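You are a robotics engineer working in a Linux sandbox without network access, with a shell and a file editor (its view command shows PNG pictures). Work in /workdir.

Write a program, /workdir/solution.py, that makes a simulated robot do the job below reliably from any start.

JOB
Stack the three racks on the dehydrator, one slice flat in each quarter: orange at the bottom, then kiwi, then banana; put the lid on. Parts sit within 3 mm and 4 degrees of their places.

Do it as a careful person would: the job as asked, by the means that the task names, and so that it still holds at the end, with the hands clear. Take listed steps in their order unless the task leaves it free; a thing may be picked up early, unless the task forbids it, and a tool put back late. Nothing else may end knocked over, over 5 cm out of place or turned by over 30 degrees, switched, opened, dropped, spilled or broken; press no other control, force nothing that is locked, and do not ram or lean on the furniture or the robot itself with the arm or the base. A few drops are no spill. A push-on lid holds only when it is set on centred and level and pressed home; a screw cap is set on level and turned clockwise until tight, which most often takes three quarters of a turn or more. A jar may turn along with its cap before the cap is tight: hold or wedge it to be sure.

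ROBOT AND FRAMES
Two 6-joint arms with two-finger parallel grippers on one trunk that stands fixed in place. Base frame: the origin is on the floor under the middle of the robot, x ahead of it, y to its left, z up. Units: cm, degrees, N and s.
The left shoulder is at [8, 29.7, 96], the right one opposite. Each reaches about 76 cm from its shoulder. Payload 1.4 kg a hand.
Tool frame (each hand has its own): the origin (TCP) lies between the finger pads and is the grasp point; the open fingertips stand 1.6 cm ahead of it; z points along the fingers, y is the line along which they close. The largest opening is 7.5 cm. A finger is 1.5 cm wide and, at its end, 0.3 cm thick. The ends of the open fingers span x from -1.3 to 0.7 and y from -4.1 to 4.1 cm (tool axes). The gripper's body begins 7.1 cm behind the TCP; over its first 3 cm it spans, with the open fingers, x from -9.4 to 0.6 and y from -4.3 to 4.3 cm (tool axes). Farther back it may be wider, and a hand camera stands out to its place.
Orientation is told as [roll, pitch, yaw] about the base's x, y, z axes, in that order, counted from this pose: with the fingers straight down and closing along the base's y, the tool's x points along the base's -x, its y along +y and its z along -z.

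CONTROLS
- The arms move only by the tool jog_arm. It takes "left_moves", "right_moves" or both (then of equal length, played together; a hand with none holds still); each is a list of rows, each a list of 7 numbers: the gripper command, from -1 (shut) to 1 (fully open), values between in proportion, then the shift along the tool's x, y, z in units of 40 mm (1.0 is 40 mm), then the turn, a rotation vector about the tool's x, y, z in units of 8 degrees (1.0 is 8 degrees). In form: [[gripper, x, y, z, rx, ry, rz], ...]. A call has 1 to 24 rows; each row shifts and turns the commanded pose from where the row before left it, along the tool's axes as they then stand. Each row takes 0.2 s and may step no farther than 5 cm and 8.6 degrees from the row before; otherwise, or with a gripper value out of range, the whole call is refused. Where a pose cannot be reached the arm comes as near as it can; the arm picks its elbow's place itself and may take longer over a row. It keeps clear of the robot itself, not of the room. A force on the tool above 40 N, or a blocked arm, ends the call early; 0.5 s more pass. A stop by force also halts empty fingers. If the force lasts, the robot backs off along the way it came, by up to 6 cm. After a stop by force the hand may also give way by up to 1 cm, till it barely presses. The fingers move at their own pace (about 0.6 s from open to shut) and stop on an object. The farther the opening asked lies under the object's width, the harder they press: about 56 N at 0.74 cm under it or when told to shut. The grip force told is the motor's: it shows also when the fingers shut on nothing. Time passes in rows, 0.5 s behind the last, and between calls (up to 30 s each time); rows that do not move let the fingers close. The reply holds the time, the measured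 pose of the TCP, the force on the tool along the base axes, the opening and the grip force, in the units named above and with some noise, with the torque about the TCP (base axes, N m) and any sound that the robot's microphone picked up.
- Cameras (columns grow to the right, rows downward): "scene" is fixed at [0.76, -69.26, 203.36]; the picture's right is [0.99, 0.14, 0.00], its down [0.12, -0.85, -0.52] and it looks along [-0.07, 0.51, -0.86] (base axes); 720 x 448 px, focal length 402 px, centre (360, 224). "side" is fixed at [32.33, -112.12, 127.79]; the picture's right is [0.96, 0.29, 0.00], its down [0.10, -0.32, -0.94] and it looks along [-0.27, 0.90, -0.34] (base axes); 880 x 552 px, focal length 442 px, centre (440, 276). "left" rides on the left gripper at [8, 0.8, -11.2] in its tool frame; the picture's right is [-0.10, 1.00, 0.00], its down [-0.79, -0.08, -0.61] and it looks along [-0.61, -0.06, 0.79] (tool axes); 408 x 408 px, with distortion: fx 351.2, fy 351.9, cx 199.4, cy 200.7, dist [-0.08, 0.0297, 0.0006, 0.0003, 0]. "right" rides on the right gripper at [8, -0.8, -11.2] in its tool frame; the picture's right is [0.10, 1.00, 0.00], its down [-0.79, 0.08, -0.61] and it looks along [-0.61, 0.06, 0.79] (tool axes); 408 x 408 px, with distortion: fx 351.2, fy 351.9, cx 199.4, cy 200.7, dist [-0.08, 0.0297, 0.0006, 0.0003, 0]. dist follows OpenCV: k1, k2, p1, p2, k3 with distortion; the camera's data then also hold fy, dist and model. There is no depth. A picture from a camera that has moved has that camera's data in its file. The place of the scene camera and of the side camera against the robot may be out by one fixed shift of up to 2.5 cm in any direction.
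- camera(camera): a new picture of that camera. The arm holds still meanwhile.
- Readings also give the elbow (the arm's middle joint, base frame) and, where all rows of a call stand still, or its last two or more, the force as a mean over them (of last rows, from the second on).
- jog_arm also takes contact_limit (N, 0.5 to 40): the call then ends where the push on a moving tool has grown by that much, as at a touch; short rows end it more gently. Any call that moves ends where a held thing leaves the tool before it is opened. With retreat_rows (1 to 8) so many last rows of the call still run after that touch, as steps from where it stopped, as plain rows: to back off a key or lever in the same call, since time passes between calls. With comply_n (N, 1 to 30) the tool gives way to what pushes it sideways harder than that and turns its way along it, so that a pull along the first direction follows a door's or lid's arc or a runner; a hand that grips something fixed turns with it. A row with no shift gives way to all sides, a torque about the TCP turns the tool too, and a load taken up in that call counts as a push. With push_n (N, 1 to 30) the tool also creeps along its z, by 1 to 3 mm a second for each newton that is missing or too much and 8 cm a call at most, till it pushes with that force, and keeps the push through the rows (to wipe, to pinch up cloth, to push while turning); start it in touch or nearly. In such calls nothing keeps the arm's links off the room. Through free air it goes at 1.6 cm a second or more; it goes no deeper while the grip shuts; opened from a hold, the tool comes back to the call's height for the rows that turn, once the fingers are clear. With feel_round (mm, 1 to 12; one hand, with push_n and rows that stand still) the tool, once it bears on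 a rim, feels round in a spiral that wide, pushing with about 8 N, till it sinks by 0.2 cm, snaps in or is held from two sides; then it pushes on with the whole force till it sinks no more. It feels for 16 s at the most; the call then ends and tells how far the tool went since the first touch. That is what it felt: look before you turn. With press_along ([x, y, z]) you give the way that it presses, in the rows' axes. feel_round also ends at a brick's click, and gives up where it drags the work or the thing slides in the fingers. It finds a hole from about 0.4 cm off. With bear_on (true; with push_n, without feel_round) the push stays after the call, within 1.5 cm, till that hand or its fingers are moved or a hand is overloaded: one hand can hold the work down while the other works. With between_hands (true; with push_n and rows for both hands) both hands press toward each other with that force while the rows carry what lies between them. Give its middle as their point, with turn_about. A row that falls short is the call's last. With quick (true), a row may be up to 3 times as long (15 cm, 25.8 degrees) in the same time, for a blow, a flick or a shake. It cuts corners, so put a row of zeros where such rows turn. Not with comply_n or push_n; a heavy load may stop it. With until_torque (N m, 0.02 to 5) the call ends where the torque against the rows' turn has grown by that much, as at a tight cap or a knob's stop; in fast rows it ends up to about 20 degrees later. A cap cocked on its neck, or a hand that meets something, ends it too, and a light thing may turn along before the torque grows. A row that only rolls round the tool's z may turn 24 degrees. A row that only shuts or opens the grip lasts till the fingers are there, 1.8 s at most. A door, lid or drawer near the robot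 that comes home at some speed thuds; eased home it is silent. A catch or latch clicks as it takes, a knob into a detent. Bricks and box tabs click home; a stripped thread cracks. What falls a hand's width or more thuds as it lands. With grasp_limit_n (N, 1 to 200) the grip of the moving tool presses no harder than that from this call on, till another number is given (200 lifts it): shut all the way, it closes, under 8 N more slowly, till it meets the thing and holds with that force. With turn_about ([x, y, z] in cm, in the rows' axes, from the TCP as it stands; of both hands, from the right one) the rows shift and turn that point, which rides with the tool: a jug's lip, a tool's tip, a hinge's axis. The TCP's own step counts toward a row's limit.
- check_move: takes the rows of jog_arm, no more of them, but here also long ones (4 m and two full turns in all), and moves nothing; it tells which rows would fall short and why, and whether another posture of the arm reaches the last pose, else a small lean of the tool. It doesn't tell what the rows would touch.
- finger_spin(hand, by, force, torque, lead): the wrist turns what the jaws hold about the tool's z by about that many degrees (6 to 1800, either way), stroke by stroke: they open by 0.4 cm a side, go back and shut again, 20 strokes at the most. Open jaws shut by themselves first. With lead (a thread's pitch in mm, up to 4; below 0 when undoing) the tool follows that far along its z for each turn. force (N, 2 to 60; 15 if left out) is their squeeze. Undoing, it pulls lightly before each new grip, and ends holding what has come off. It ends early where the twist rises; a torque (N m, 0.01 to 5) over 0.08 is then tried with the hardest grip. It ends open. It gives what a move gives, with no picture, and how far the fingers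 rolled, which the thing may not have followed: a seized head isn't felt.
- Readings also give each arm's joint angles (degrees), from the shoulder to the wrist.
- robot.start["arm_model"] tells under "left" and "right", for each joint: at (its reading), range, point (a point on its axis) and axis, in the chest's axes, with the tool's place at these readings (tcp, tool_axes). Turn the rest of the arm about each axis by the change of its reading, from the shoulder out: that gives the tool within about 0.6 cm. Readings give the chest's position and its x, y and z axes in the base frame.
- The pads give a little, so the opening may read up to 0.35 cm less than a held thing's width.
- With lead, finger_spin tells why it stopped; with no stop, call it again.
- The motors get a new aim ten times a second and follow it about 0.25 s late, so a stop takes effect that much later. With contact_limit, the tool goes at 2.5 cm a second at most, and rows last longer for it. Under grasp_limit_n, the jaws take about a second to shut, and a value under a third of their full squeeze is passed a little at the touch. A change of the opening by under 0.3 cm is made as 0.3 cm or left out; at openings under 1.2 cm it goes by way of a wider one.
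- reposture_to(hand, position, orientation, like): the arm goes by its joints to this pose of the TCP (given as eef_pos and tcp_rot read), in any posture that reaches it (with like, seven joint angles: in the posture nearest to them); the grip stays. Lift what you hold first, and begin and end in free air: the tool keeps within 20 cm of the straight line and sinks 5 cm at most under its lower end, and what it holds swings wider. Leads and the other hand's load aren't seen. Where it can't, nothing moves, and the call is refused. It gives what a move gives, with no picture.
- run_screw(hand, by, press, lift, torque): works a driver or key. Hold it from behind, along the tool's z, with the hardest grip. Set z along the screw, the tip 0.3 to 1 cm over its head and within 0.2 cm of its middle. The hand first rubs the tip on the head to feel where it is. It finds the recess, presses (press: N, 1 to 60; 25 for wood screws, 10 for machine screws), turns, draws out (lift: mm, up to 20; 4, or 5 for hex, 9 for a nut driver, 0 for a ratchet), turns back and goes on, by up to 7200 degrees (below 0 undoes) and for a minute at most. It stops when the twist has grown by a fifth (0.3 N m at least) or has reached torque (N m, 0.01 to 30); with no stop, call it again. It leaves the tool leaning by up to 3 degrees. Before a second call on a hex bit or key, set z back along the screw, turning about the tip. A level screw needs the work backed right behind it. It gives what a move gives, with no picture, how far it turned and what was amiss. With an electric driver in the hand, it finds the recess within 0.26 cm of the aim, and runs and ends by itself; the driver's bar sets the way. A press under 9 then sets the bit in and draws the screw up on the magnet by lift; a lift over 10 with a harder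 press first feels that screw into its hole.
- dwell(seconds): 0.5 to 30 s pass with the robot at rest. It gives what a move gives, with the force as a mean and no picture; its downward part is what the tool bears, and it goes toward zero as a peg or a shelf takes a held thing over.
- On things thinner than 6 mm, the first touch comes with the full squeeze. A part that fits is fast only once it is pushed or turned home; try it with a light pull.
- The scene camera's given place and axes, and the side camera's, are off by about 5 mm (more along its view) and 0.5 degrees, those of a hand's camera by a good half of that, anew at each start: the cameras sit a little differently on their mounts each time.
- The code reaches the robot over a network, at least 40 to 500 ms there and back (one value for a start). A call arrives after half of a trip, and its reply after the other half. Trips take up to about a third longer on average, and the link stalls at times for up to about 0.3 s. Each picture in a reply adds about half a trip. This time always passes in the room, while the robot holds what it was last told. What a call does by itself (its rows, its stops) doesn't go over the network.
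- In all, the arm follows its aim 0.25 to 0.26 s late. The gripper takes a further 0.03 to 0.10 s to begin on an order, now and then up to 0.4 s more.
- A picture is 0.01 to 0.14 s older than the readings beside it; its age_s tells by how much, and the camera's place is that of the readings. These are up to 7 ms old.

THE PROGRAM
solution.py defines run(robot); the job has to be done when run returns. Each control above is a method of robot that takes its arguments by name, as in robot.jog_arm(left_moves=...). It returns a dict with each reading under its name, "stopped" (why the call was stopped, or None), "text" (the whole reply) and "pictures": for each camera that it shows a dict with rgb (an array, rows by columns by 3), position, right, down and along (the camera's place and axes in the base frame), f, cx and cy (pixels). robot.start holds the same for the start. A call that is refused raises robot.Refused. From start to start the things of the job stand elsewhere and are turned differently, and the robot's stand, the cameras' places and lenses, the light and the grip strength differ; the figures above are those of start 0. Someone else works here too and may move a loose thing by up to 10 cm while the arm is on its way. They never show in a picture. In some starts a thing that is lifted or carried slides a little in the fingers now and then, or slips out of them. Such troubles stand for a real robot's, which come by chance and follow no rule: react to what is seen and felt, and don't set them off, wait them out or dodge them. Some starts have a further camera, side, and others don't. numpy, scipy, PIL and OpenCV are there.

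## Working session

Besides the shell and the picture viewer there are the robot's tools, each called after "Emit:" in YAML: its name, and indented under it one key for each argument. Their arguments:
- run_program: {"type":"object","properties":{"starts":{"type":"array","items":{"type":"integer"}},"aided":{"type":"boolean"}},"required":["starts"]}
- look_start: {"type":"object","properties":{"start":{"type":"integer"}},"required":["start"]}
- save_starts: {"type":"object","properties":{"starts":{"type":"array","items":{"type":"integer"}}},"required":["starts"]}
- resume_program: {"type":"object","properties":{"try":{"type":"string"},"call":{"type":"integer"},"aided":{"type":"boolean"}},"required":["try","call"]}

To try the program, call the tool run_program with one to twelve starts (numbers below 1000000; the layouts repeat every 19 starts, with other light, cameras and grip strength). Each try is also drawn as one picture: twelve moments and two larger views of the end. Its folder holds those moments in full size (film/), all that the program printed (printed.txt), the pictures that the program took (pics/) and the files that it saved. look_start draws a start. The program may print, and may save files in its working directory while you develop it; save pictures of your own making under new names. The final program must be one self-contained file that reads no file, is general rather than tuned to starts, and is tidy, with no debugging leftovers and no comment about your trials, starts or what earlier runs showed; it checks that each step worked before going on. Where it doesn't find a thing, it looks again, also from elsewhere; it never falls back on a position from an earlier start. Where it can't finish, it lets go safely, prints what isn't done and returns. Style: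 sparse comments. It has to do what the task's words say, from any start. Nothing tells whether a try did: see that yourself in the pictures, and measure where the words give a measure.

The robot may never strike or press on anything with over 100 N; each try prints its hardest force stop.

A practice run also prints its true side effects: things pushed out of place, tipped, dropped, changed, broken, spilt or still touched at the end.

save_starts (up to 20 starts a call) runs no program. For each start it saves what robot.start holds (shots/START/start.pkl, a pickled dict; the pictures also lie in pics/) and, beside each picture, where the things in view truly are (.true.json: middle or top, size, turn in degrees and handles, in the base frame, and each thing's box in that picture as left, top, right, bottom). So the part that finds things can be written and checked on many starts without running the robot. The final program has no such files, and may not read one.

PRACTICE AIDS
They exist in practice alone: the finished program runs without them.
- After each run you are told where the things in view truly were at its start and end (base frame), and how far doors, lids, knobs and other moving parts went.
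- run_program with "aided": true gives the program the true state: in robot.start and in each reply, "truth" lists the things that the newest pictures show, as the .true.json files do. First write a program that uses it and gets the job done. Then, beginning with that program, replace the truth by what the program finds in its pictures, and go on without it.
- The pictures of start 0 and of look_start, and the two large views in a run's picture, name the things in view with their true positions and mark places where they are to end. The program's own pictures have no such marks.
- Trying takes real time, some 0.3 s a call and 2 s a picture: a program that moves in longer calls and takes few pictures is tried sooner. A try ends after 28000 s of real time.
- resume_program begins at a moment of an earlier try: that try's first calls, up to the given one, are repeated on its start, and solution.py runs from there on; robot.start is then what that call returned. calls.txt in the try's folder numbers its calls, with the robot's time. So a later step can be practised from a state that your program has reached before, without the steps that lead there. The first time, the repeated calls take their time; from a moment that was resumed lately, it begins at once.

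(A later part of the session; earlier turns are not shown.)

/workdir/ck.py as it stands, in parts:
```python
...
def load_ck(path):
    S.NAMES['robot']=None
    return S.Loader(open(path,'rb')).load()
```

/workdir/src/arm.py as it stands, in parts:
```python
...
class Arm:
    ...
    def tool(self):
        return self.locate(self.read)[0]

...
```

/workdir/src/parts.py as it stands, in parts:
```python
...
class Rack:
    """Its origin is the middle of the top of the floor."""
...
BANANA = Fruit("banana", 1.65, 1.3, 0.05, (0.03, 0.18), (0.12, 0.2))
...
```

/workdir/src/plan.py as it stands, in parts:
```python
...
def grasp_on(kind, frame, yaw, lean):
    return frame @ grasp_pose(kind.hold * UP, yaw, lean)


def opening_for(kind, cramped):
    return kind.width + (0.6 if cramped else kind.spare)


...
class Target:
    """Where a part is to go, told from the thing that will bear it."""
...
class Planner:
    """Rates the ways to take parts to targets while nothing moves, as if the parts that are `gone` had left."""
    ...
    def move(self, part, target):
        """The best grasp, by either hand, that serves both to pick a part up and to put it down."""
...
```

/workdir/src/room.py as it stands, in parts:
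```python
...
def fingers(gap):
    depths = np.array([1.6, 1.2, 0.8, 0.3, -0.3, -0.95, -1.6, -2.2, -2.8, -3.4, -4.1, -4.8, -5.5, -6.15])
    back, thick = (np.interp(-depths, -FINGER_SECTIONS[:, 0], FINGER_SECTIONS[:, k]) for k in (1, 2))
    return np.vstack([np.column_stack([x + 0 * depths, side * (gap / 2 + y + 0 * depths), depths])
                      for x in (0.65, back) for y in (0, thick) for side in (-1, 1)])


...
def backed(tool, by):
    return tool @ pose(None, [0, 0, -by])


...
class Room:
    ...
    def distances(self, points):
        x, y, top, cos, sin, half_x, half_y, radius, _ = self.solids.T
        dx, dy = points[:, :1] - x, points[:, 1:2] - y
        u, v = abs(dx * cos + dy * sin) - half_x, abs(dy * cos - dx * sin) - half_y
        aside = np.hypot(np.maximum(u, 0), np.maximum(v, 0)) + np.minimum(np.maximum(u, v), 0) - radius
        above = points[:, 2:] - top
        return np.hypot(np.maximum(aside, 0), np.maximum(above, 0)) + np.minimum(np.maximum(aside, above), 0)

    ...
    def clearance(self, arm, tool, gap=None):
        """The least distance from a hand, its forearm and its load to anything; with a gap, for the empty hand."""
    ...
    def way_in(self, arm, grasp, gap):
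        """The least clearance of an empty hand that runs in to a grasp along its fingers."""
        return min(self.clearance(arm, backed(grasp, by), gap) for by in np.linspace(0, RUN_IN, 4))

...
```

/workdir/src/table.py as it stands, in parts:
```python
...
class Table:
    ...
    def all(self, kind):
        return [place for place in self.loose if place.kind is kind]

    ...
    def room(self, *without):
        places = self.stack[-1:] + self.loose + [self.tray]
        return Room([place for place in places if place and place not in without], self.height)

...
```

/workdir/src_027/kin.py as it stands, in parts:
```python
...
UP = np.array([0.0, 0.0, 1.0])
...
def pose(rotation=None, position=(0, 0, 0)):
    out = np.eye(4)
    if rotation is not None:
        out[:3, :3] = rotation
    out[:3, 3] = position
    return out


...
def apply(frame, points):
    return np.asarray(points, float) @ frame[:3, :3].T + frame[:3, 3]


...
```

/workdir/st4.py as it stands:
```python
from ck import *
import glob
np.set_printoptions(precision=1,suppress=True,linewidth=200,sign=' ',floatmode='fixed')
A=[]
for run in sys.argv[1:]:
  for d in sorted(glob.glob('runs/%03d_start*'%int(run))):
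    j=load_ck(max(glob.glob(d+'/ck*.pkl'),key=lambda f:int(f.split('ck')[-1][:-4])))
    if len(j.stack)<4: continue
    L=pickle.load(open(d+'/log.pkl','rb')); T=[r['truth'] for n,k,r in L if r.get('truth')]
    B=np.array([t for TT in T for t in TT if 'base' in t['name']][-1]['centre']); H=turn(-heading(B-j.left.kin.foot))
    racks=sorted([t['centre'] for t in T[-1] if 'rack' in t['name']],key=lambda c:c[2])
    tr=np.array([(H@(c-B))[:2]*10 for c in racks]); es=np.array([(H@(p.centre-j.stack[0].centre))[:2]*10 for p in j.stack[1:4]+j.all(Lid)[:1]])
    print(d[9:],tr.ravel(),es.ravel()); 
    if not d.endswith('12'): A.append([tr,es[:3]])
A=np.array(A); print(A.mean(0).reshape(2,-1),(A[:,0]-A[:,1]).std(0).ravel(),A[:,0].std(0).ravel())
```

```bash
cd /workdir && cat src/plan.py src/arm.py
```

```text
# ---------------------------------------------------------------- choosing how to hold a part

LEANS = np.arange(0, 58, 4)
YAWS = np.arange(0, 360, 10)
CLAW = 1.3

Move = collections.namedtuple("Move", "merit arm part target yaw lean cramped")
Pull = collections.namedtuple("Pull", "merit arm part start end")


def grasp_on(kind, frame, yaw, lean):
    return frame @ grasp_pose(kind.hold * UP, yaw, lean)


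def opening_for(kind, cramped):
    return kind.width + (0.6 if cramped else kind.spare)


def merit(room, arm, tool, gap, rise, runs_in=False):
    """How well a hand can work at a pose and rise from it; minus infinity where it cannot."""
    aside = abs(wrap(heading(tool[:3, 1]) - 90 - heading(tool[:3, 3] - arm.kin.foot)))
    if aside > 75 or arm.kin.margin(tool) < -3:
        return -math.inf
    margin = min(arm.margin(tool), arm.margin(shifted(tool, rise * UP)))
    clear = (room.way_in if runs_in else room.clearance)(arm, tool, gap) if margin > 0.3 else 0
    return 0.25 * min(margin, 4) + 3 * min(clear, 1.0) - aside / 100 if clear > 0.2 else -math.inf


def best(moves):
    return max((move for move in moves if move), key=lambda move: move.merit, default=None)


class Target:
    """Where a part is to go, told from the thing that will bear it."""

    def __init__(self, kind, support, local, exact=True):
        self.kind, self.support, self.local, self.exact = kind, support, local, exact
        self.hover = Rack.top + 1.2 if isinstance(kind, Fruit) else 2.4
        self.opening = opening_for(kind, isinstance(kind, Fruit))

    @property
    def frame(self):
        return self.support.frame @ self.local

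    @property
    def centre(self):
        return self.frame[:3, 3]

    def place(self):
        return Place(self.kind, self.frame, self.support.height + self.local[2, 3])


class Planner:
    """Rates the ways to take parts to targets while nothing moves, as if the parts that are `gone` had left."""

    def __init__(self, table, *gone, cramped=False):
        self.table, self.room, self.cramped = table, functools.partial(table.room, *gone), cramped
        self.merits = functools.lru_cache(maxsize=None)(self.merits)

    def merits(self, arm, where, without):
        """For each lean and yaw, how well a part can be taken from its place or put down at a target."""
        cramped = self.cramped and isinstance(where, Place)
        if isinstance(where, Target):
            gap, rise, face = where.opening, where.hover, UP
        else:
            gap, rise, face = opening_for(where.kind, cramped), 1.5, where.seen[:3, 2]
        tools = [grasp_on(where.kind, where.frame, yaw, lean) for lean in LEANS for yaw in YAWS]
        room, whole = self.room(without, cramped and self.table.tray), self.room(without)
        worths = np.array([merit(room, arm, tool, gap, rise, isinstance(where, Place)) for tool in tools])
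        for k in np.flatnonzero(np.isfinite(worths)):
            worths[k] += (cramped and 6 * min(whole.clearance(arm, tools[k], gap), 0.5)) - self.qualms(tools[k], face)
        return worths.reshape(len(LEANS), -1)

    def qualms(self, tool, face):
        """What speaks against a grasp that closes askew to a tipped face, or is like one that has failed."""
        return (10 * max(abs(tool[:3, 1] @ face) - 0.04, 0)
                + sum(2 * max(1 - np.dot(distance(tool, failed), (1 / 4, 1 / 50)), 0) for failed in self.table.mishaps))

    def is_free(self, target, part, margin=0.2):
        points = apply(target.frame, shell(part.kind) + UP * (0.3 if isinstance(part.kind, Fruit) else 1.0))
        return self.room(part).distances(points).min() > margin

    def move(self, part, target):
        """The best grasp, by either hand, that serves both to pick a part up and to put it down."""
        round_part, moves = isinstance(part.kind, Fruit), []
        fold = 1 if round_part else len(YAWS) // 4
        cost = abs(LEANS - 12) / 30 + (np.where(LEANS > 42, math.inf, np.maximum(LEANS - 28, 0) / 10) if target.exact else 0)
        for arm in self.table.arms if self.is_free(target, part) else ():
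            picks = self.merits(arm, part, part if round_part else None)
            if np.isfinite(picks).any():
                puts = self.merits(arm, target, part if apart(part.centre, target.centre) < 25 - 15 * round_part else None)
                puts = np.tile(puts.reshape(len(LEANS), -1, fold).max(axis=1), len(YAWS) // fold)
                total = picks + puts - cost[:, None]
                row, column = np.unravel_index(total.argmax(), total.shape)
                moves.append(Move(total[row, column], arm, part, target, YAWS[column], LEANS[row], self.cramped))
        return best(move for move in moves if np.isfinite(move.merit))

    def relay(self, part, stops, targets):
        """The first leg of the best way to any of the targets by way of a stop."""
        moves, then = [], Planner(self.table, part)
        for stop in stops:
            first, rested = self.move(part, stop), stop.place()
            second = first and best(then.move(rested, target) for target in targets)
            moves.append(second and first._replace(merit=min(first.merit + 2, second.merit) - 1))
        return best(moves)

    def free_run(self, part, way, most, margin=0.3):
        """How far a part can slide that way."""
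        room, underside = self.room(part), apply(part.frame, shell(part.kind)) + 0.9 * UP
        free = [room.elbow_room(underside + length * way).min() > margin for length in np.arange(0.5, most + 0.1, 0.5)]
        return np.cumprod(free).sum() / 2

    @staticmethod
    def hooks(arm, part, way):
        """Where fingertips can draw a part along: worth, point, lean and the idle travel."""
        if part.kind is Rack:
            wall = 8.6 / np.abs(way @ part.frame[:3, :2]).max()
            for lean, inside, depth in itertools.product((28, 36, 44, 50, 55), (1.4, 2, 2.6, 3.2, 3.8), (1.2, 2.0)):
                idle = inside - (depth - 0.3) * math.tan(math.radians(lean))
                yield depth - lean / 30 - idle, part.centre + (wall - inside) * way + (Rack.top - depth) * UP, lean, idle
        else:
            # Past some 44 degrees of lean the pads no longer touch the lid, only the smooth fingers do.
            for lean, inside in itertools.product((28, 33, 37, 40, 43, 47, 51), (0.8, 1.3, 2)):
                points = apply(part.frame, square_marks(HALF - inside, 0, 1, span=7, count=7)[:, :3])
                yield inside - (lean / 38) ** 6, min(points, key=lambda point: apart(point, arm.kin.foot)), lean, 0.8

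    def pull(self, part, wanted):
        """The best way to draw a part closer by about that shift, the lid by its top, a rack by its near wall."""
        arm, pulls = self.table.nearer_arm(part.centre), []
        room, others = self.room(), self.room(part)
        for aside, margin in itertools.product(range(-40, 41, 10), (0.3, 1.8)):
            way = turn(heading(wanted) + aside)[:, 0]
            length = self.free_run(part, way, np.linalg.norm(wanted), margin)
            for worth, point, lean, idle in self.hooks(arm, part, way) if length >= 1 else ():
                yaw, gain = heading(point - arm.kin.foot), length * math.cos(math.radians(aside))
                start = grasp_pose(point, yaw, lean)
                end = grasp_pose(point + (length + idle) * way, yaw, max(lean - 1.5 * gain, 28) if part.kind is Lid else lean)
                worth += margin + gain / 2 + min(merit(room, arm, start, CLAW, 2), merit(others, arm, end, CLAW, 0))
                pulls.append(Pull(worth, arm, part, start, end))
        return best(pull for pull in pulls if np.isfinite(pull.merit))


# ---------------------------------------------------------------- the arms

class Trouble(Exception):
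    """A step did not work out."""


def reading(reply, hand):
    spin = Rotation.from_euler("xyz", reply[f"{hand}_tcp_rot"], degrees=True).as_matrix()
    return pose(spin @ FINGERS_DOWN, reply[f"{hand}_eef_pos"])


def camera_frame(picture):
    axes = np.array([picture["right"], picture["down"], picture["along"]]).T
    return pose(Rotation.from_matrix(axes).as_matrix(), picture["position"])


class Arm:
    """Moves one hand in true poses; `errors` holds what its readings are out by (joints, foot, tool)."""

    OPEN, UNLIMITED, TOUCH = 7.5, 200, 9
    SPREAD = np.concatenate([np.radians([1.5, 1.5, 1.5, 3, 3, 3]), [0.7] * 3, np.radians([0.7] * 3),
                             [0.4] * 3, np.radians([1.5] * 3)])

    def __init__(self, robot, hand):
        start = robot.start
        self.robot, self.hand, self.reply = robot, hand, start
        self.kin = Kinematics(start["arm_model"][hand], pose(np.array(start["chest axes"]).T, start["chest position"]))
        self.errors = np.zeros(18)
        self.aim = self.read
        self.lag = np.zeros(6)
        self.opening = self.OPEN
        self.cast = np.ones(3, np.float32)
        self.held = None
        self.mount = inv(self.read) @ camera_frame(start["pictures"][hand])

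    @property
    def read(self):
        return reading(self.reply, self.hand)

    @property
    def gap(self):
        return self.reply[f"{self.hand}_finger_gap"]

    @property
    def force(self):
        return np.linalg.norm(self.reply[f"{self.hand}_ft_force"])

    @property
    def tool(self):
        return self.locate(self.read)[0]

    @property
    def load(self):
        return apply(self.held[1], shell(self.held[0].kind)) if self.held else np.zeros((0, 3))

    def locate(self, read):
        """The true pose for a reading, and the frames of the links."""
        joints = self.kin.inverse(read)[0]
        foot = pose(None, self.kin.foot)
        root = nudge(foot, self.errors[6:12]) @ inv(foot)
        links = [root @ frame for frame in self.kin.frames(joints + np.degrees(self.errors[:6]))]
        tool = links[-1] @ inv(self.kin.frames(joints)[-1]) @ read
        return nudge(tool, self.errors[12:]), links

    def sway(self, read, frame):
        """The true pose for a reading, and how each error moves a frame that rides on the hand."""
        tool, links = self.locate(read)
        frame = tool @ frame

        def about(centre, axis):
            return [*np.cross(axis, frame[:3, 3] - centre), *axis]

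        columns = [about(apply(link, point), link[:3, :3] @ axis)
                   for link, point, axis in zip(links, self.kin.points, self.kin.axes)]
        for centre, axes in ((self.kin.foot, np.eye(3)), (tool[:3, 3], tool[:3, :3].T)):
            columns += [[*axis, 0, 0, 0] for axis in axes] + [about(centre, axis) for axis in axes]
        return frame, np.kron(np.eye(2), frame[:3, :3].T) @ np.array(columns).T

    def reading_for(self, tool, rounds=3):
        read = tool
        for _ in range(rounds):
            read = read @ inv(self.locate(read)[0]) @ tool
        return read

    def margin(self, tool):
        return self.kin.margin(self.reading_for(tool, 1))

    def send(self, aims, **options):
        """Commands a list of poses, one to a row. Gives the reason if the robot stopped early."""
        for first in range(0, len(aims), 24):
            path = [self.aim, *aims[first:first + 24]]
            steps = [twist_between(a, b) for a, b in zip(path, path[1:])]
            rows = [[2 * self.opening / self.OPEN - 1, *(step[:3] / 4).tolist(), *(np.degrees(step[3:]) / 8).tolist()]
                    for step in steps]
            self.reply = self.robot.jog_arm(**{f"{self.hand}_moves": rows}, **options)
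            self.aim = path[-1]
            if self.reply["stopped"]:
                passed = [between(a, b, share) for a, b in zip(path, path[1:]) for share in np.linspace(0, 1, 21)]
                self.aim = min(passed, key=lambda aim: np.dot(distance(aim, self.read), (1, 0.1)))
                return self.reply["stopped"]
        return None

    def move(self, *goals, step=3.0, rest=0, **options):
        """Goes along straight lines through true poses."""
        aims, last = [], self.aim
        for goal in goals:
            aim = nudge(self.reading_for(goal), self.lag)
            far, angle = distance(last, aim)
            count = max(1, math.ceil(far / step), math.ceil(angle / min(2.4 * step, 7)))
            aims += [between(last, aim, (k + 1) / count) for k in range(count)]
            last = aim
        return self.send(aims + [last] * rest, **options)

    def creep(self, goal, step=1.5):
        """Goes to a pose next to things, and backs off if the hand comes to bear on one."""
        start = self.tool
        for limit in (8, 14, 22):
            stopped = self.move(goal, step=step, rest=1, contact_limit=limit)
            if self.force > self.TOUCH and (self.send([self.aim] * 3) or self.force > self.TOUCH):
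                self.lag = np.zeros(6)
                self.move(start)
                raise Trouble(f"the {self.hand} hand met something")
            if not stopped:
                return
        raise Trouble(f"the {self.hand} arm was stopped")

    def reach(self, goal, within, step=1.5):
        """Goes to a pose and takes up what friction and sag leave between the command and the reading."""
        self.creep(goal, step)
        for attempt in range(5):
            miss = twist_between(self.tool, goal)
            if max(np.linalg.norm(miss[:3]), 10 * np.linalg.norm(miss[3:])) < within * (1 + attempt / 6):
                break
            self.lag = np.clip(self.lag + 0.7 * miss, -np.repeat([1.5, 0.06], 3), np.repeat([1.5, 0.06], 3))
            self.creep(goal)
        if distance(self.tool, goal)[0] > within + 0.6:
            raise Trouble(f"the {self.hand} hand fell short")

    def haul(self, shift):
        """Moves the hand against a steady resistance, then takes the strain off."""
        start, easy, length = self.tool, self.lag, np.linalg.norm(shift)
        for _ in range(24):
            done = (self.tool - start)[:3, 3] @ shift / length
            if done > length - 0.3 or self.force > 22 or self.tool[2, 3] > start[2, 3] + 0.5:
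                break
            goal = shifted(start, shift * min(done + 0.8, length) / length)
            if self.send([nudge(self.aim, 0.7 * twist_between(self.tool, goal))] * 2):
                break
            note("haul", (self.tool - start)[:3, 3], twist_between(start, self.tool), self.reply[f"{self.hand}_ft_force"])
        self.lag = easy
        self.move(shifted(start, (self.tool - start)[:3, 3] * [1, 1, 0]), step=0.5, rest=1)

    def grip(self, opening, force=None):
        self.opening = min(opening, self.OPEN)
        self.send([self.aim] * (2 if force else 1), **({"grasp_limit_n": force} if force else {}))
        return self.gap

    def pinch(self, opening):
        """Closes to an opening and then by the least step that the jaws make, so that they never stall on soft food."""
        before = self.grip(opening, self.UNLIMITED)
        for less in (0.21, 0.25):
            if self.grip(before - less) < before - 0.1:
                break
        note("pinch", before, self.gap, self.reply[f"{self.hand}_grasp_force"])

    def holds(self):
        """Whether the jaws bear on the part that was taken; a light grip needs several readings to tell."""
        if not self.held or self.gap > self.held[0].kind.width + 0.25:
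            return False
        evidence = 0.0
        for _ in range(8):
            evidence += self.reply[f"{self.hand}_grasp_force"] - 0.22
            if abs(evidence) > 0.6:
                break
            self.send([self.aim])
        return evidence > 0

    def shoot(self):
        return self.robot.camera(camera=self.hand)["pictures"][self.hand], self.read, self.gap

    def view(self, picture, read, gap):
        view = View(picture, self.locate(read)[0] @ self.mount, self.cast)
        view.arm, view.read = self, read
        hide_hand(view, self.mount, gap)
        return view

    def look(self):
        return self.view(*self.shoot())


# ---------------------------------------------------------------- calibration from what the hands see

class Place:
    """Where a part rests, level, until it is moved. `height` is that of its origin over the table."""

    def __init__(self, kind, frame, height=None):
        self.kind, self.height = kind, height or kind.origin
        self.sighting = self.in_rack = None
        self.fixes = 0
        self.put(frame)

    def put(self, frame):
        self.frame = levelled(frame)

    def fix(self, point):
        """Takes in a measurement of where it lies in its rack."""
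        agrees = self.fixes and self.in_rack is not None and apart(point, self.in_rack) < 0.3
        self.in_rack, self.fixes = (point + self.in_rack) / 2 if agrees else point, self.fixes + 1

    @property
    def centre(self):
        return self.frame[:3, 3]

    @property
    def yaw(self):
        return heading(self.frame[:3, 0])

    @property
    def seen(self):
        """Its pose, tilt included, by the latest picture."""
        if self.sighting is None:
            return self.frame
        arm, read, local = self.sighting
        return arm.locate(read)[0] @ arm.mount @ local

    @property
    def likely(self):
        """Its pose by the latest picture, with the distance drawn toward that of its known height."""
        seen = self.seen
        if self.sighting is None:
            return seen
        eye = (seen @ inv(self.sighting[2]))[:3, 3]
        return pose(self.frame[:3, :3], on_ray(eye, seen[:3, 3], (seen[2, 3] + self.centre[2]) / 2))


class Calibration:
    """Fits the errors of both arms, the table's height and the parts' places to all sightings."""

    PLAY = math.radians(0.09)

    def __init__(self, arms, table):
        self.arms, self.table = arms, table
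        self.sightings, self.places, self.doubt = [], [], None

    def compare(self, place, arm, read, local, blur):
        """What a sighting misses its place by, how that depends on the unknowns, and its noise."""
        frame, sway = arm.sway(read, arm.mount @ local)
        own = 18 * len(self.arms)
        slope = np.zeros((6, own + 1 + 3 * len(self.places)))
        slope[:, 18 * self.arms.index(arm):][:, :18] = sway
        slope[2, own] = -1
        slope[[0, 1, 5], own + 1 + 3 * self.places.index(place) + np.arange(3)] = -1
        return twist_between(place.frame, frame), slope, blur + self.PLAY ** 2 * sway[:, :6] @ sway[:, :6].T

    def add(self, place, fit):
        sighting = (place, fit.view.arm, fit.view.read, fit.local, np.linalg.inv(fit.info + fit.prior))
        if place in self.places:
            miss, slope, noise = self.compare(*sighting)
            level = np.ix_([0, 1, 5], [0, 1, 5])
            doubt = (slope @ self.doubt @ slope.T + noise)[level] + np.diag([0.05, 0.05, 0.003]) ** 2
            if miss[[0, 1, 5]] @ np.linalg.solve(doubt, miss[[0, 1, 5]]) > 25:
                note("moved", place.kind.name, miss)
                # What the other arm has seen of it since may belong to either place.
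                ends = [k + 1 for k, earlier in enumerate(self.sightings) if earlier[:2] == sighting[:2]]
                self.release(place, max(ends, default=0))
                self.release(place)
        if place not in self.places:
            place.put(fit.frame)
            self.places.append(place)
        self.sightings.append(sighting)
        self.solve()

    def release(self, place, end=None):
        """Keeps the sightings of a part that leaves its place."""
        former = Place(place.kind, place.frame, place.height)
        self.sightings[:end] = [(former if seen is place else seen, *rest) for seen, *rest in self.sightings[:end]]
        self.places = list(dict.fromkeys(sighting[0] for sighting in self.sightings))

    def ties_arms(self, place):
        """Whether one arm has seen a part in the same place before and after the other."""
        return len(list(itertools.groupby(arm for seen, arm, *_ in self.sightings if seen is place))) > 2

    def solve(self):
        own = 18 * len(self.arms)
        stiffness = np.concatenate([Arm.SPREAD] * len(self.arms) + [np.full(1 + 3 * len(self.places), 20.0)]) ** -2.0
        for leniency in (400, 25, 25):
            normal, pull = np.diag(stiffness), np.zeros(len(stiffness))
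            pull[:own] = stiffness[:own] * np.concatenate([arm.errors for arm in self.arms])
            for place in self.places:
                place.frame[2, 3] = self.table + place.height
            for sighting in self.sightings:
                miss, slope, noise = self.compare(*sighting)
                weight = np.linalg.inv(noise)
                weight /= 1 + miss @ weight @ miss / leniency
                normal += slope.T @ weight @ slope
                pull += slope.T @ weight @ miss
            self.doubt = np.linalg.inv(normal)
            step = -self.doubt @ pull
            for arm, change in zip(self.arms, step[:own].reshape(-1, 18)):
                arm.errors = arm.errors + change
            self.table += step[own]
            for place, (x, y, yaw) in zip(self.places, step[own + 1:].reshape(-1, 3)):
                place.frame = nudge(place.frame, np.array([x, y, step[own], 0, 0, yaw]))
```

```bash
cd /workdir && cat ck.py; cat > t30.py <<'E'
from ck import *
j=load_ck('runs/029_start30/ck375.pkl')
arm=j.left
print(arm.gap, arm.tool[:3,3])
for p in j.all(BANANA):
    m=Planner(j).move(p,Target(BANANA,j.top,pose(None,Rack.quarters[0]+BANANA.origin*UP)))
    g=grasp_on(BANANA,p.frame,m.yaw,m.lean); h=backed(g,6)
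    print(p.centre,m.yaw,m.lean,m.merit,j.room(p).way_in(arm,g,opening_for(BANANA,False)), j.room().clearance(arm,h), j.room().clearance(arm,h,opening_for(BANANA,False)))
    R=j.room(); d=R.distances(apply(h,fingers(arm.gap))); print(np.unravel_index(d.argmin(),d.shape), d.min())
E
python3 t30.py
```

```text
import os,sys,pickle
sys.path.insert(0,'/workdir')
import solution as S
from solution import *
S.note=lambda *a: None
def load_ck(path):
    S.NAMES['robot']=None
    return S.Loader(open(path,'rb')).load()
7.49 [33.57 36.05 97.29]
[24.23 20.49 75.94] 310 0 4.992445138907509 0.2365009173792031 2.6668509054106195 3.850389570029442
(np.int64(41), np.int64(1)) 2.6668509054106195
[24.    6.81 75.94] 290 12 7.739301014546551 1.3921958816700664 0.5875426532025116 1.9445097944112586
(np.int64(41), np.int64(1)) 0.5875426532025116
[24.91 14.18 75.94] 300 8 7.646495872954816 1.237892338720087 1.8852277350028608 3.223236983849816
(np.int64(41), np.int64(1)) 1.8852277350028608
[22.99 -0.6  75.94] 290 8 7.757410691938971 1.0037838217046966 -0.10811157872743493 1.3437135203867925
(np.int64(41), np.int64(1)) -0.10811157872743493
```

```bash
cd /workdir && grep -h -E "FINAL|laid" runs/029_start51/notes.txt | cut -c1-170; echo; grep -h -E "FINAL|laid" runs/029_start31/notes.txt | cut -c1-170; cat fin.py; python3 st4.py 29 | tail -12 | cut -c1-200
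```

```text
[110 212 p34] laid [ 0.36 -0.7   0.25] true (array([4.4 , 4.43]), 0, 0.4) 1
[128 243 p38] laid [0.77 0.33 0.25] true (array([ 4.32, -4.32]), 0, 0.4) 1
[150 277 p42] laid [-0.02 -0.18  0.25] true (array([-4.41, -4.33]), 0, 0.4) 1
[174 313 p47] laid [0. 0. 0.] true (array([-4.33,  4.41]), 0, 0.4) 0
[176 316 p48] FINAL [ 0.13 -0.32] [0.73 0.6 ] [-0.89 -0.06] [ 0.02 -0.02]
[225 391 p57] laid [0.35 0.5  0.25] true (array([-4.33,  4.41]), 0, 0.4) 1
[259 436 p62] laid [-0.42 -0.17  0.25] true (array([-4.3 , -4.41]), 0, 0.4) 1
[284 472 p67] laid [ 0.74 -1.7   0.25] true (array([4.59, 4.47]), 0, 0.4) 1
[309 508 p72] laid [0.14 0.05 0.25] true (array([ 4.43, -4.4 ]), 0, 0.4) 1
[313 514 p74] FINAL [ 0.64 -1.78] [0.18 0.05] [0.28 0.35] [-0.45 -0.32]
[338 545 p79] laid [ 0.95 -1.52  0.25] true (array([4.59, 4.47]), 0, 0.4) 1
[340 549 p80] FINAL [ 0.9  -1.57] [0.24 0.22] [0.33 0.42] [-0.4  -0.27]
[379 612 p88] laid [-1.07  0.38  0.25] true (array([4.38, 4.21]), 0, 0.4) 1
[398 644 p92] laid [-0.13  0.13  0.25] true (array([-4.39,  4.24]), 0, 0.4) 1
[420 681 p96] laid [ 0.47 -0.04  0.25] true (array([-4.32, -4.51]), 0, 0.4) 1
[450 724 p101] laid [-1.02 -0.46  0.25] true (array([ 4.55, -4.52]), 0, 0.4) 1
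[452 726 p102] FINAL [-0.82  0.38] [-0.86 -0.58] [0.12 0.11] [0.44 0.06]

[114 223 p34] laid [0.06 0.14 0.25] true (array([-4.45, -4.36]), 0, 0.4) 1
[139 261 p39] laid [0. 0. 0.] true (array([-4.87,  4.83]), 0, 0.4) 0
[162 299 p44] laid [-0.26  2.23  0.25] true (array([ 4.15, -4.36]), 0, 0.4) 1
[192 343 p49] laid [-0.3   0.94  0.25] true (array([4.35, 4.35]), 0, 0.4) 1
[199 361 p51] FINAL [0.43 2.2 ] [0.42 0.41] [-0.65  0.76] [4.03 4.33]
[229 401 p56] laid [-0.61 -0.21  0.25] true (array([ 4.36, -4.45]), 0, 0.4) 1
[233 406 p58] FINAL [-0.54 -0.39] [0.42 0.39] [-0.57  0.67] [4.04 4.31]
[263 454 p63] laid [0. 0. 0.] true (array([-4.35,  4.35]), 0, 0.4) 0
[268 470 p64] FINAL [-0.49 -0.5 ] [0.3  0.35] [-0.66  0.52] [-1.09 -0.49]
[321 556 p73] laid [-0.02 -0.91  0.25] true (array([-4.35, -4.45]), 0, 0.4) 1
[356 606 p78] laid [0.87 0.42 0.25] true (array([-4.25,  4.35]), 0, 0.4) 1
[380 643 p83] laid [ 0.17 -0.2   0.25] true (array([4.45, 4.36]), 0, 3.7) 1
[415 690 p88] laid [0. 0. 0.] true (array([-4.25,  4.25]), 0, 3.7) 0
[422 709 p90] FINAL [1.02 0.59] [-1.25 -0.32] [ 0.73 -0.21] [-0.11  0.11]
[435 741 p94] FINAL [0.94 0.55] [-1.3  -0.31] [ 0.63 -0.19] [-0.2   0.11]
[486 824 p103] laid [-2.94 -1.59  0.25] true (array([ 4.57, -4.74]), 0, 0.4) 1
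[511 863 p108] laid [ 0.7  -0.48  0.25] true (array([-4.25, -4.35]), 0, 0.4) 1
[542 909 p113] laid [-0.98  0.01  0.25] true (array([4.46, 4.16]), 0, 0.4) 1
[561 944 p116] laid [-0.67  1.41  0.01] true (array([17.57, -1.69]), 0, -7.3) 0
[590 998 p120] laid [-0.11  0.07  0.25] true (array([-4.35,  4.25]), 0, 0.4) 1
[594 1004 p122] FINAL [-0.68 -0.18] [-2.33 -1.06] [0.2  0.27] [ 1.01 -0.45]
[615 1032 p126] laid [ 0.29 -0.85  0.25] true (array([ 4.56, -4.44]), 0, 0.4) 1
[619 1038 p128] FINAL [-0.69 -0.46] [ 0.41 -1.32] [ 0.31 -0.03] [ 0.95 -0.69]
[636 1082 p132] FINAL [-0.83 -0.74] [ 0.39 -1.49] [ 0.24 -0.21] [ 0.86 -0.82]
[664 1137 p138] FINAL [-0.81 -0.62] [ 0.44 -1.58] [ 0.31 -0.19] [ 0.87 -0.84]
from tools import *
import sys
def turn2(d): c,s=np.cos(np.radians(d)),np.sin(np.radians(d)); return np.array([[c,-s],[s,c]])
def final(run):
    L=pickle.load(open(rundir(run)+'/log.pkl','rb')); T=[r['truth'] for n,k,r in L if r.get('truth')]
    last=T[-1]; base=[t for TT in T for t in TT if 'base' in t['name']][-1]; B=np.array(base['centre'][:2]); R=turn2(-base['yaw'])
    on=[t for t in last if np.hypot(*(t['centre'][:2]-B))<9]
    racks=sorted([t for t in on if 'rack' in t['name']],key=lambda t:t['centre'][2]); out=[]
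    lids=[t for TT in T for t in TT if 'lid' in t['name']]
    for t in racks+lids[-1:]:
        d=R@(t['centre'][:2]-B)*10; s='%s%.1f(%.0f,%.0f,%.0fd,t%d)'%(t['name'].split()[-1][0].upper(),t['centre'][2],*d,(t['yaw']-base['yaw']+45)%90-45,t['tilt'])
        for u in on:
            if 'slice' in u['name'] and -2<u['centre'][2]-t['centre'][2]<1:
                s+=' %s%.1f/%.1f'%(u['name'][0],10*np.hypot(*(abs(turn2(-t['yaw'])@(np.array(u['centre'][:2])-t['centre'][:2]))-4.38)),10*np.hypot(*(abs(R@(u['centre'][:2]-B))-4.38)))+('t%d'%u['tilt'] if u['tilt'] else '')
        out.append(s)
    return ' | '.join(out)
if __name__=='__main__':
    r=int(sys.argv[1])
    for s in sys.argv[2:] or sorted(int(d.split('start')[1]) for d in glob.glob('runs/%03d_start*'%r)): print(s,final((r,int(s))))
start25 [ 1.0  0.2  1.0  0.2  0.2 -1.0] [ 0.4  0.9  0.9  0.2  0.9 -0.8  0.5 -0.5]
start27 [ 1.2  0.7  2.2  0.5  0.0  0.0] [-0.3  0.5  1.1  1.1 -0.1  0.6  0.6  0.0]
start29 [ 0.9  0.4  1.3 -0.5  1.3 -0.5] [-0.1 -0.1  0.0 -0.8  1.7 -0.9  0.2 -0.5]
start30 [ 0.0  0.0  0.0  0.0  1.0 -0.2] [  -0.2    0.1    0.1    0.3    0.4    0.2  114.2 -343.3]
start31 [ 0.0  0.0  0.0  0.0 -0.3 -1.4] [-0.4  0.9  0.4  0.8  0.8  0.4  0.8  0.8]
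start33 [ 0.9  0.3  0.3 -0.9  1.3 -0.6] [ 0.2  0.6 -0.0 -0.6  1.1 -0.8  0.9 -0.3]
start37 [ 1.2 -0.7  0.0  0.0  0.0  0.0] [ 0.8 -0.1  0.1  0.2  0.5 -0.5 -0.1  0.2]
start41 [ 1.3 -0.5  0.8 -1.9  0.4 -0.9] [ 0.1 -0.9  0.9 -0.8  0.5 -0.7  1.7 -0.5]
start47 [ 0.0  0.0  1.0 -0.3  1.0 -0.3] [ 0.0  1.1  0.6  0.8  1.5  0.7  0.9 -0.6]
start51 [-0.2 -1.0  1.0 -0.2  2.0 -0.4] [-0.4 -0.5  0.1  1.1  1.1  1.1 -0.8  0.5]
[[ 0.7 -0.1  0.7 -0.2  0.6 -0.4]
 [ 0.0  0.3  0.4  0.2  0.7  0.0]] [ 0.4  0.6  0.5  0.5  0.5  0.8] [ 0.5  0.5  0.6  0.6  0.7  0.6]
```

```bash
cd /workdir && awk -F'[][ ]' '$2>=259 && $2<=340' runs/029_start51/notes.txt | cut -c1-190 | grep -v -E "ck$|pinch"; awk -F'[][ ]' '$2>=140 && $2<=200' runs/029_start41/notes.txt | cut -c1-190 | grep -v -E "ck$|pinch"
```

```text
[259 436 p62] laid [-0.42 -0.17  0.25] true (array([-4.3 , -4.41]), 0, 0.4) 1
[259 436 p62] MOVE kiwi left 6.91 lean 28 [38.6  12.86 75.62] to [39.37 30.99 86.62]  True
[261 443 p63] seen kiwi [ 0.   0.   0.5  0.  -0.  -0. ] err[-6. -0.  1.] t0
[263 447 p63] at grasp [ 0.5  0.4 -0.5 -0.2  0.  -0.2] lag [0. 0. 0. 0. 0. 0.] F [-0.8, 0.5, 0.2]
[269 457 p64] load 1.00 35 [-0.7  0.   0.4 -0.  -0.1 -0. ] err[-5.  1.  1.] t0 1.50
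[269 457 p64] rack [ 0.1 -0.2  0.2  0.   0.  -0. ]
[273 462 p65] load 1.00 35 [-0.9 -0.   0.5 -0.1 -0.3 -0. ] err[-5.  0.  1.] t0 2.00
[273 462 p65] low 170 [0.07 0.95 2.64]
[278 466 p66] load 1.00 35 [-0.8  0.1  0.5 -0.1 -0.1 -0. ] err[-6. -1.  2.] t0 1.80
[278 466 p66] low 171 [-0.79  0.7   1.26]
[281 470 p66] at put [ 0.9 -0.1  0.9  0.   0.1  0.1] F [0.8, -0.1, -0.4] T[40.0, 30.8, 86.1] 25 t0
[284 472 p67] laid [ 0.74 -1.7   0.25] true (array([4.59, 4.47]), 0, 0.4) 1
[284 472 p67] MOVE kiwi left 6.82 lean 0 [39.19 20.26 75.62] to [30.76 32.57 86.62]  True
[287 480 p68] seen kiwi [ 0.   0.   0.8 -0.   0.  -0. ] err[-6. -1.  1.] t0
[290 485 p68] at grasp [ 1.3  0.   0.2  0.2  0.1 -0.1] lag [ 0.2  0.8  0.6 -0.2 -0.  -0.2] F [-1.4, 0.4, 1.0]
[299 499 p69] load 0.97 35 [4.4 0.1 0.6 0.2 0.7 0. ] err[-5.  1.  0.] t0 0.10
[299 499 p69] rack [-0.3  0.1  0.1  0.   0.  -0. ]
[303 504 p70] load 0.97 35 [ 0.4 -0.1 -0.6  0.1  0.9  0. ] err[-7.  0.  1.] t0 0.10
[303 504 p70] low 147 [ 1.23 -0.22  1.69]
[306 506 p71] load 0.97 35 [ 0.4  0.  -0.4  0.1  0.7  0. ] err[-6.  1.  1.] t0 0.10
[306 506 p71] low 134 [-0.1   0.06  0.51]
[306 506 p71] at put [ 0.  -0.4  1.1 -0.1 -0.1  0.1] F [1.0, -0.8, 0.2] T[31.3, 32.5, 86.0] 66 t0
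[309 508 p72] laid [0.14 0.05 0.25] true (array([ 4.43, -4.4 ]), 0, 0.4) 1
[313 514 p74] FINAL [ 0.64 -1.78] [0.18 0.05] [0.28 0.35] [-0.45 -0.32]
[313 514 p74] MOVE kiwi left 5.96 lean 28 [39.47 30.76 86.69] to [39.41 30.94 86.66]  True
[315 519 p75] seen kiwi [-0.2  0.6  0.4 -0.2 -0.1 -0. ] err[-5.  0.  1.] t0
[318 525 p75] at grasp [ 0.3 -0.1 -0.2 -0.2  0.1 -0.2] lag [ 0.5  1.2  0.8 -0.1  0.2 -0.2] F [-1.1, 0.2, -0.3]
[325 532 p76] load 1.00 35 [ 1.7  0.   1.   0.1 -0.2  0. ] err[-5.  0.  1.] t0 1.40
[325 532 p76] rack [ 0.3 -0.1  0.4  0.   0.   0. ]
[330 539 p77] load 1.00 35 [-0.6 -0.   0.3  0.  -0.2  0. ] err[-5. -0.  2.] t0 0.70
[330 539 p77] low 126 [0.92 1.78 2.02]
[333 541 p78] load 1.00 35 [-0.3  0.   0.2  0.  -0.2  0. ] err[-5. -1.  2.] t0 1.10
[333 541 p78] low 130 [-0.38  0.95  0.87]
[335 543 p78] at put [0.7 0.1 0.7 0.1 0.2 0.2] F [2.1, 0.6, 0.6] T[40.0, 30.8, 86.1] 34 t0
[338 545 p79] laid [ 0.95 -1.52  0.25] true (array([4.59, 4.47]), 0, 0.4) 1
[340 549 p80] FINAL [ 0.9  -1.57] [0.24 0.22] [0.33 0.42] [-0.4  -0.27]
[340 549 p80] MOVE rack left 4.81 lean 40 [62.94 63.3  74.47] to [35.96 35.98 88.87]  True
[141 336 p39] at grasp [-0.5 -0.1  0.   0.3  0.2  0.1] lag [-1.2 -0.8  0.3  0.2 -0.1  0.3] F [-1.3, -1.3, 0.5]
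[149 350 p40] load 0.97 39 [ 3.  -0.3 -1.5  0.5  0.1  0. ] err[-6. -1.  4.] t1 1.10
[149 350 p40] rack [0. 0. 0. 0. 0. 0.]
[154 359 p40] at put [ 0.6  0.4  1.  -0.2 -0.2 -0. ] F [-0.9, -1.1, -0.7] T[42.7, 20.1, 74.6] 70 t0
[157 362 p41] unseen after put
[159 366 p42] laid [-3.33 -4.35  3.03] true (array([14.64, -3.55]), 0, 0.0) 0
[159 366 p42] MOVE orange left 5.28 lean 36 [41.67 19.56 75.64] to [59.38  4.86 83.54]  True
[163 384 p43] seen orange [ 0.   0.  -1.   0.1 -0.1  0. ] err[-5. -2.  4.] t0
[169 395 p43] TROUBLE the left hand met something
[170 396 p43] MOVE orange left 4.70 lean 32 [42.34 19.98 75.64] to [59.38  4.86 83.54]  True
[172 400 p44] seen orange [ 0.   0.  -1.3 -0.  -0.1  0. ] err[-4. -1.  4.] t0
[175 406 p44] at grasp [-0.2  0.6 -0.1 -0.1 -0.   0.1] lag [-1.3 -0.8  0.4 -0.  -0.2  0.3] F [-1.1, 0.0, -0.4]
[181 418 p45] load 1.00 36 [-2.2  0.  -1.  -0.1  0.7 -0. ] err[-7. -2.  5.] t1 1.00
[181 418 p45] rack [ 0.3 -0.7  0.9  0.   0.  -0. ]
[187 427 p46] load 1.00 36 [-0.2  0.   0.6  0.1  0.   0. ] err[-7. -2.  6.] t0 1.50
[187 427 p46] low None None
[187 427 p46] at put [ 0.8 -0.1  1.2  0.   0.1  0.1] F [-0.5, 0.5, -0.3] T[60.1, 5.0, 82.8] 32 t0
[190 431 p47] laid [0. 0. 0.] true (array([-4.52, -4.38]), 0, 0.4) 0
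[190 431 p47] MOVE orange right 3.59 lean 44 [ 55.96 -31.02  76.06] to [42.   16.   75.56]  False
[194 453 p48] seen orange [ 0.   0.   1.  -0.3  0.1 -0. ] err[-4. -6.  6.] t0
[198 461 p48] at grasp [-1.   0.4 -0.3 -0.  -0.   0.1] lag [ 0.1  0.2  0.5 -0.3  0.1 -0.2] F [0.0, -0.1, -0.5]
```

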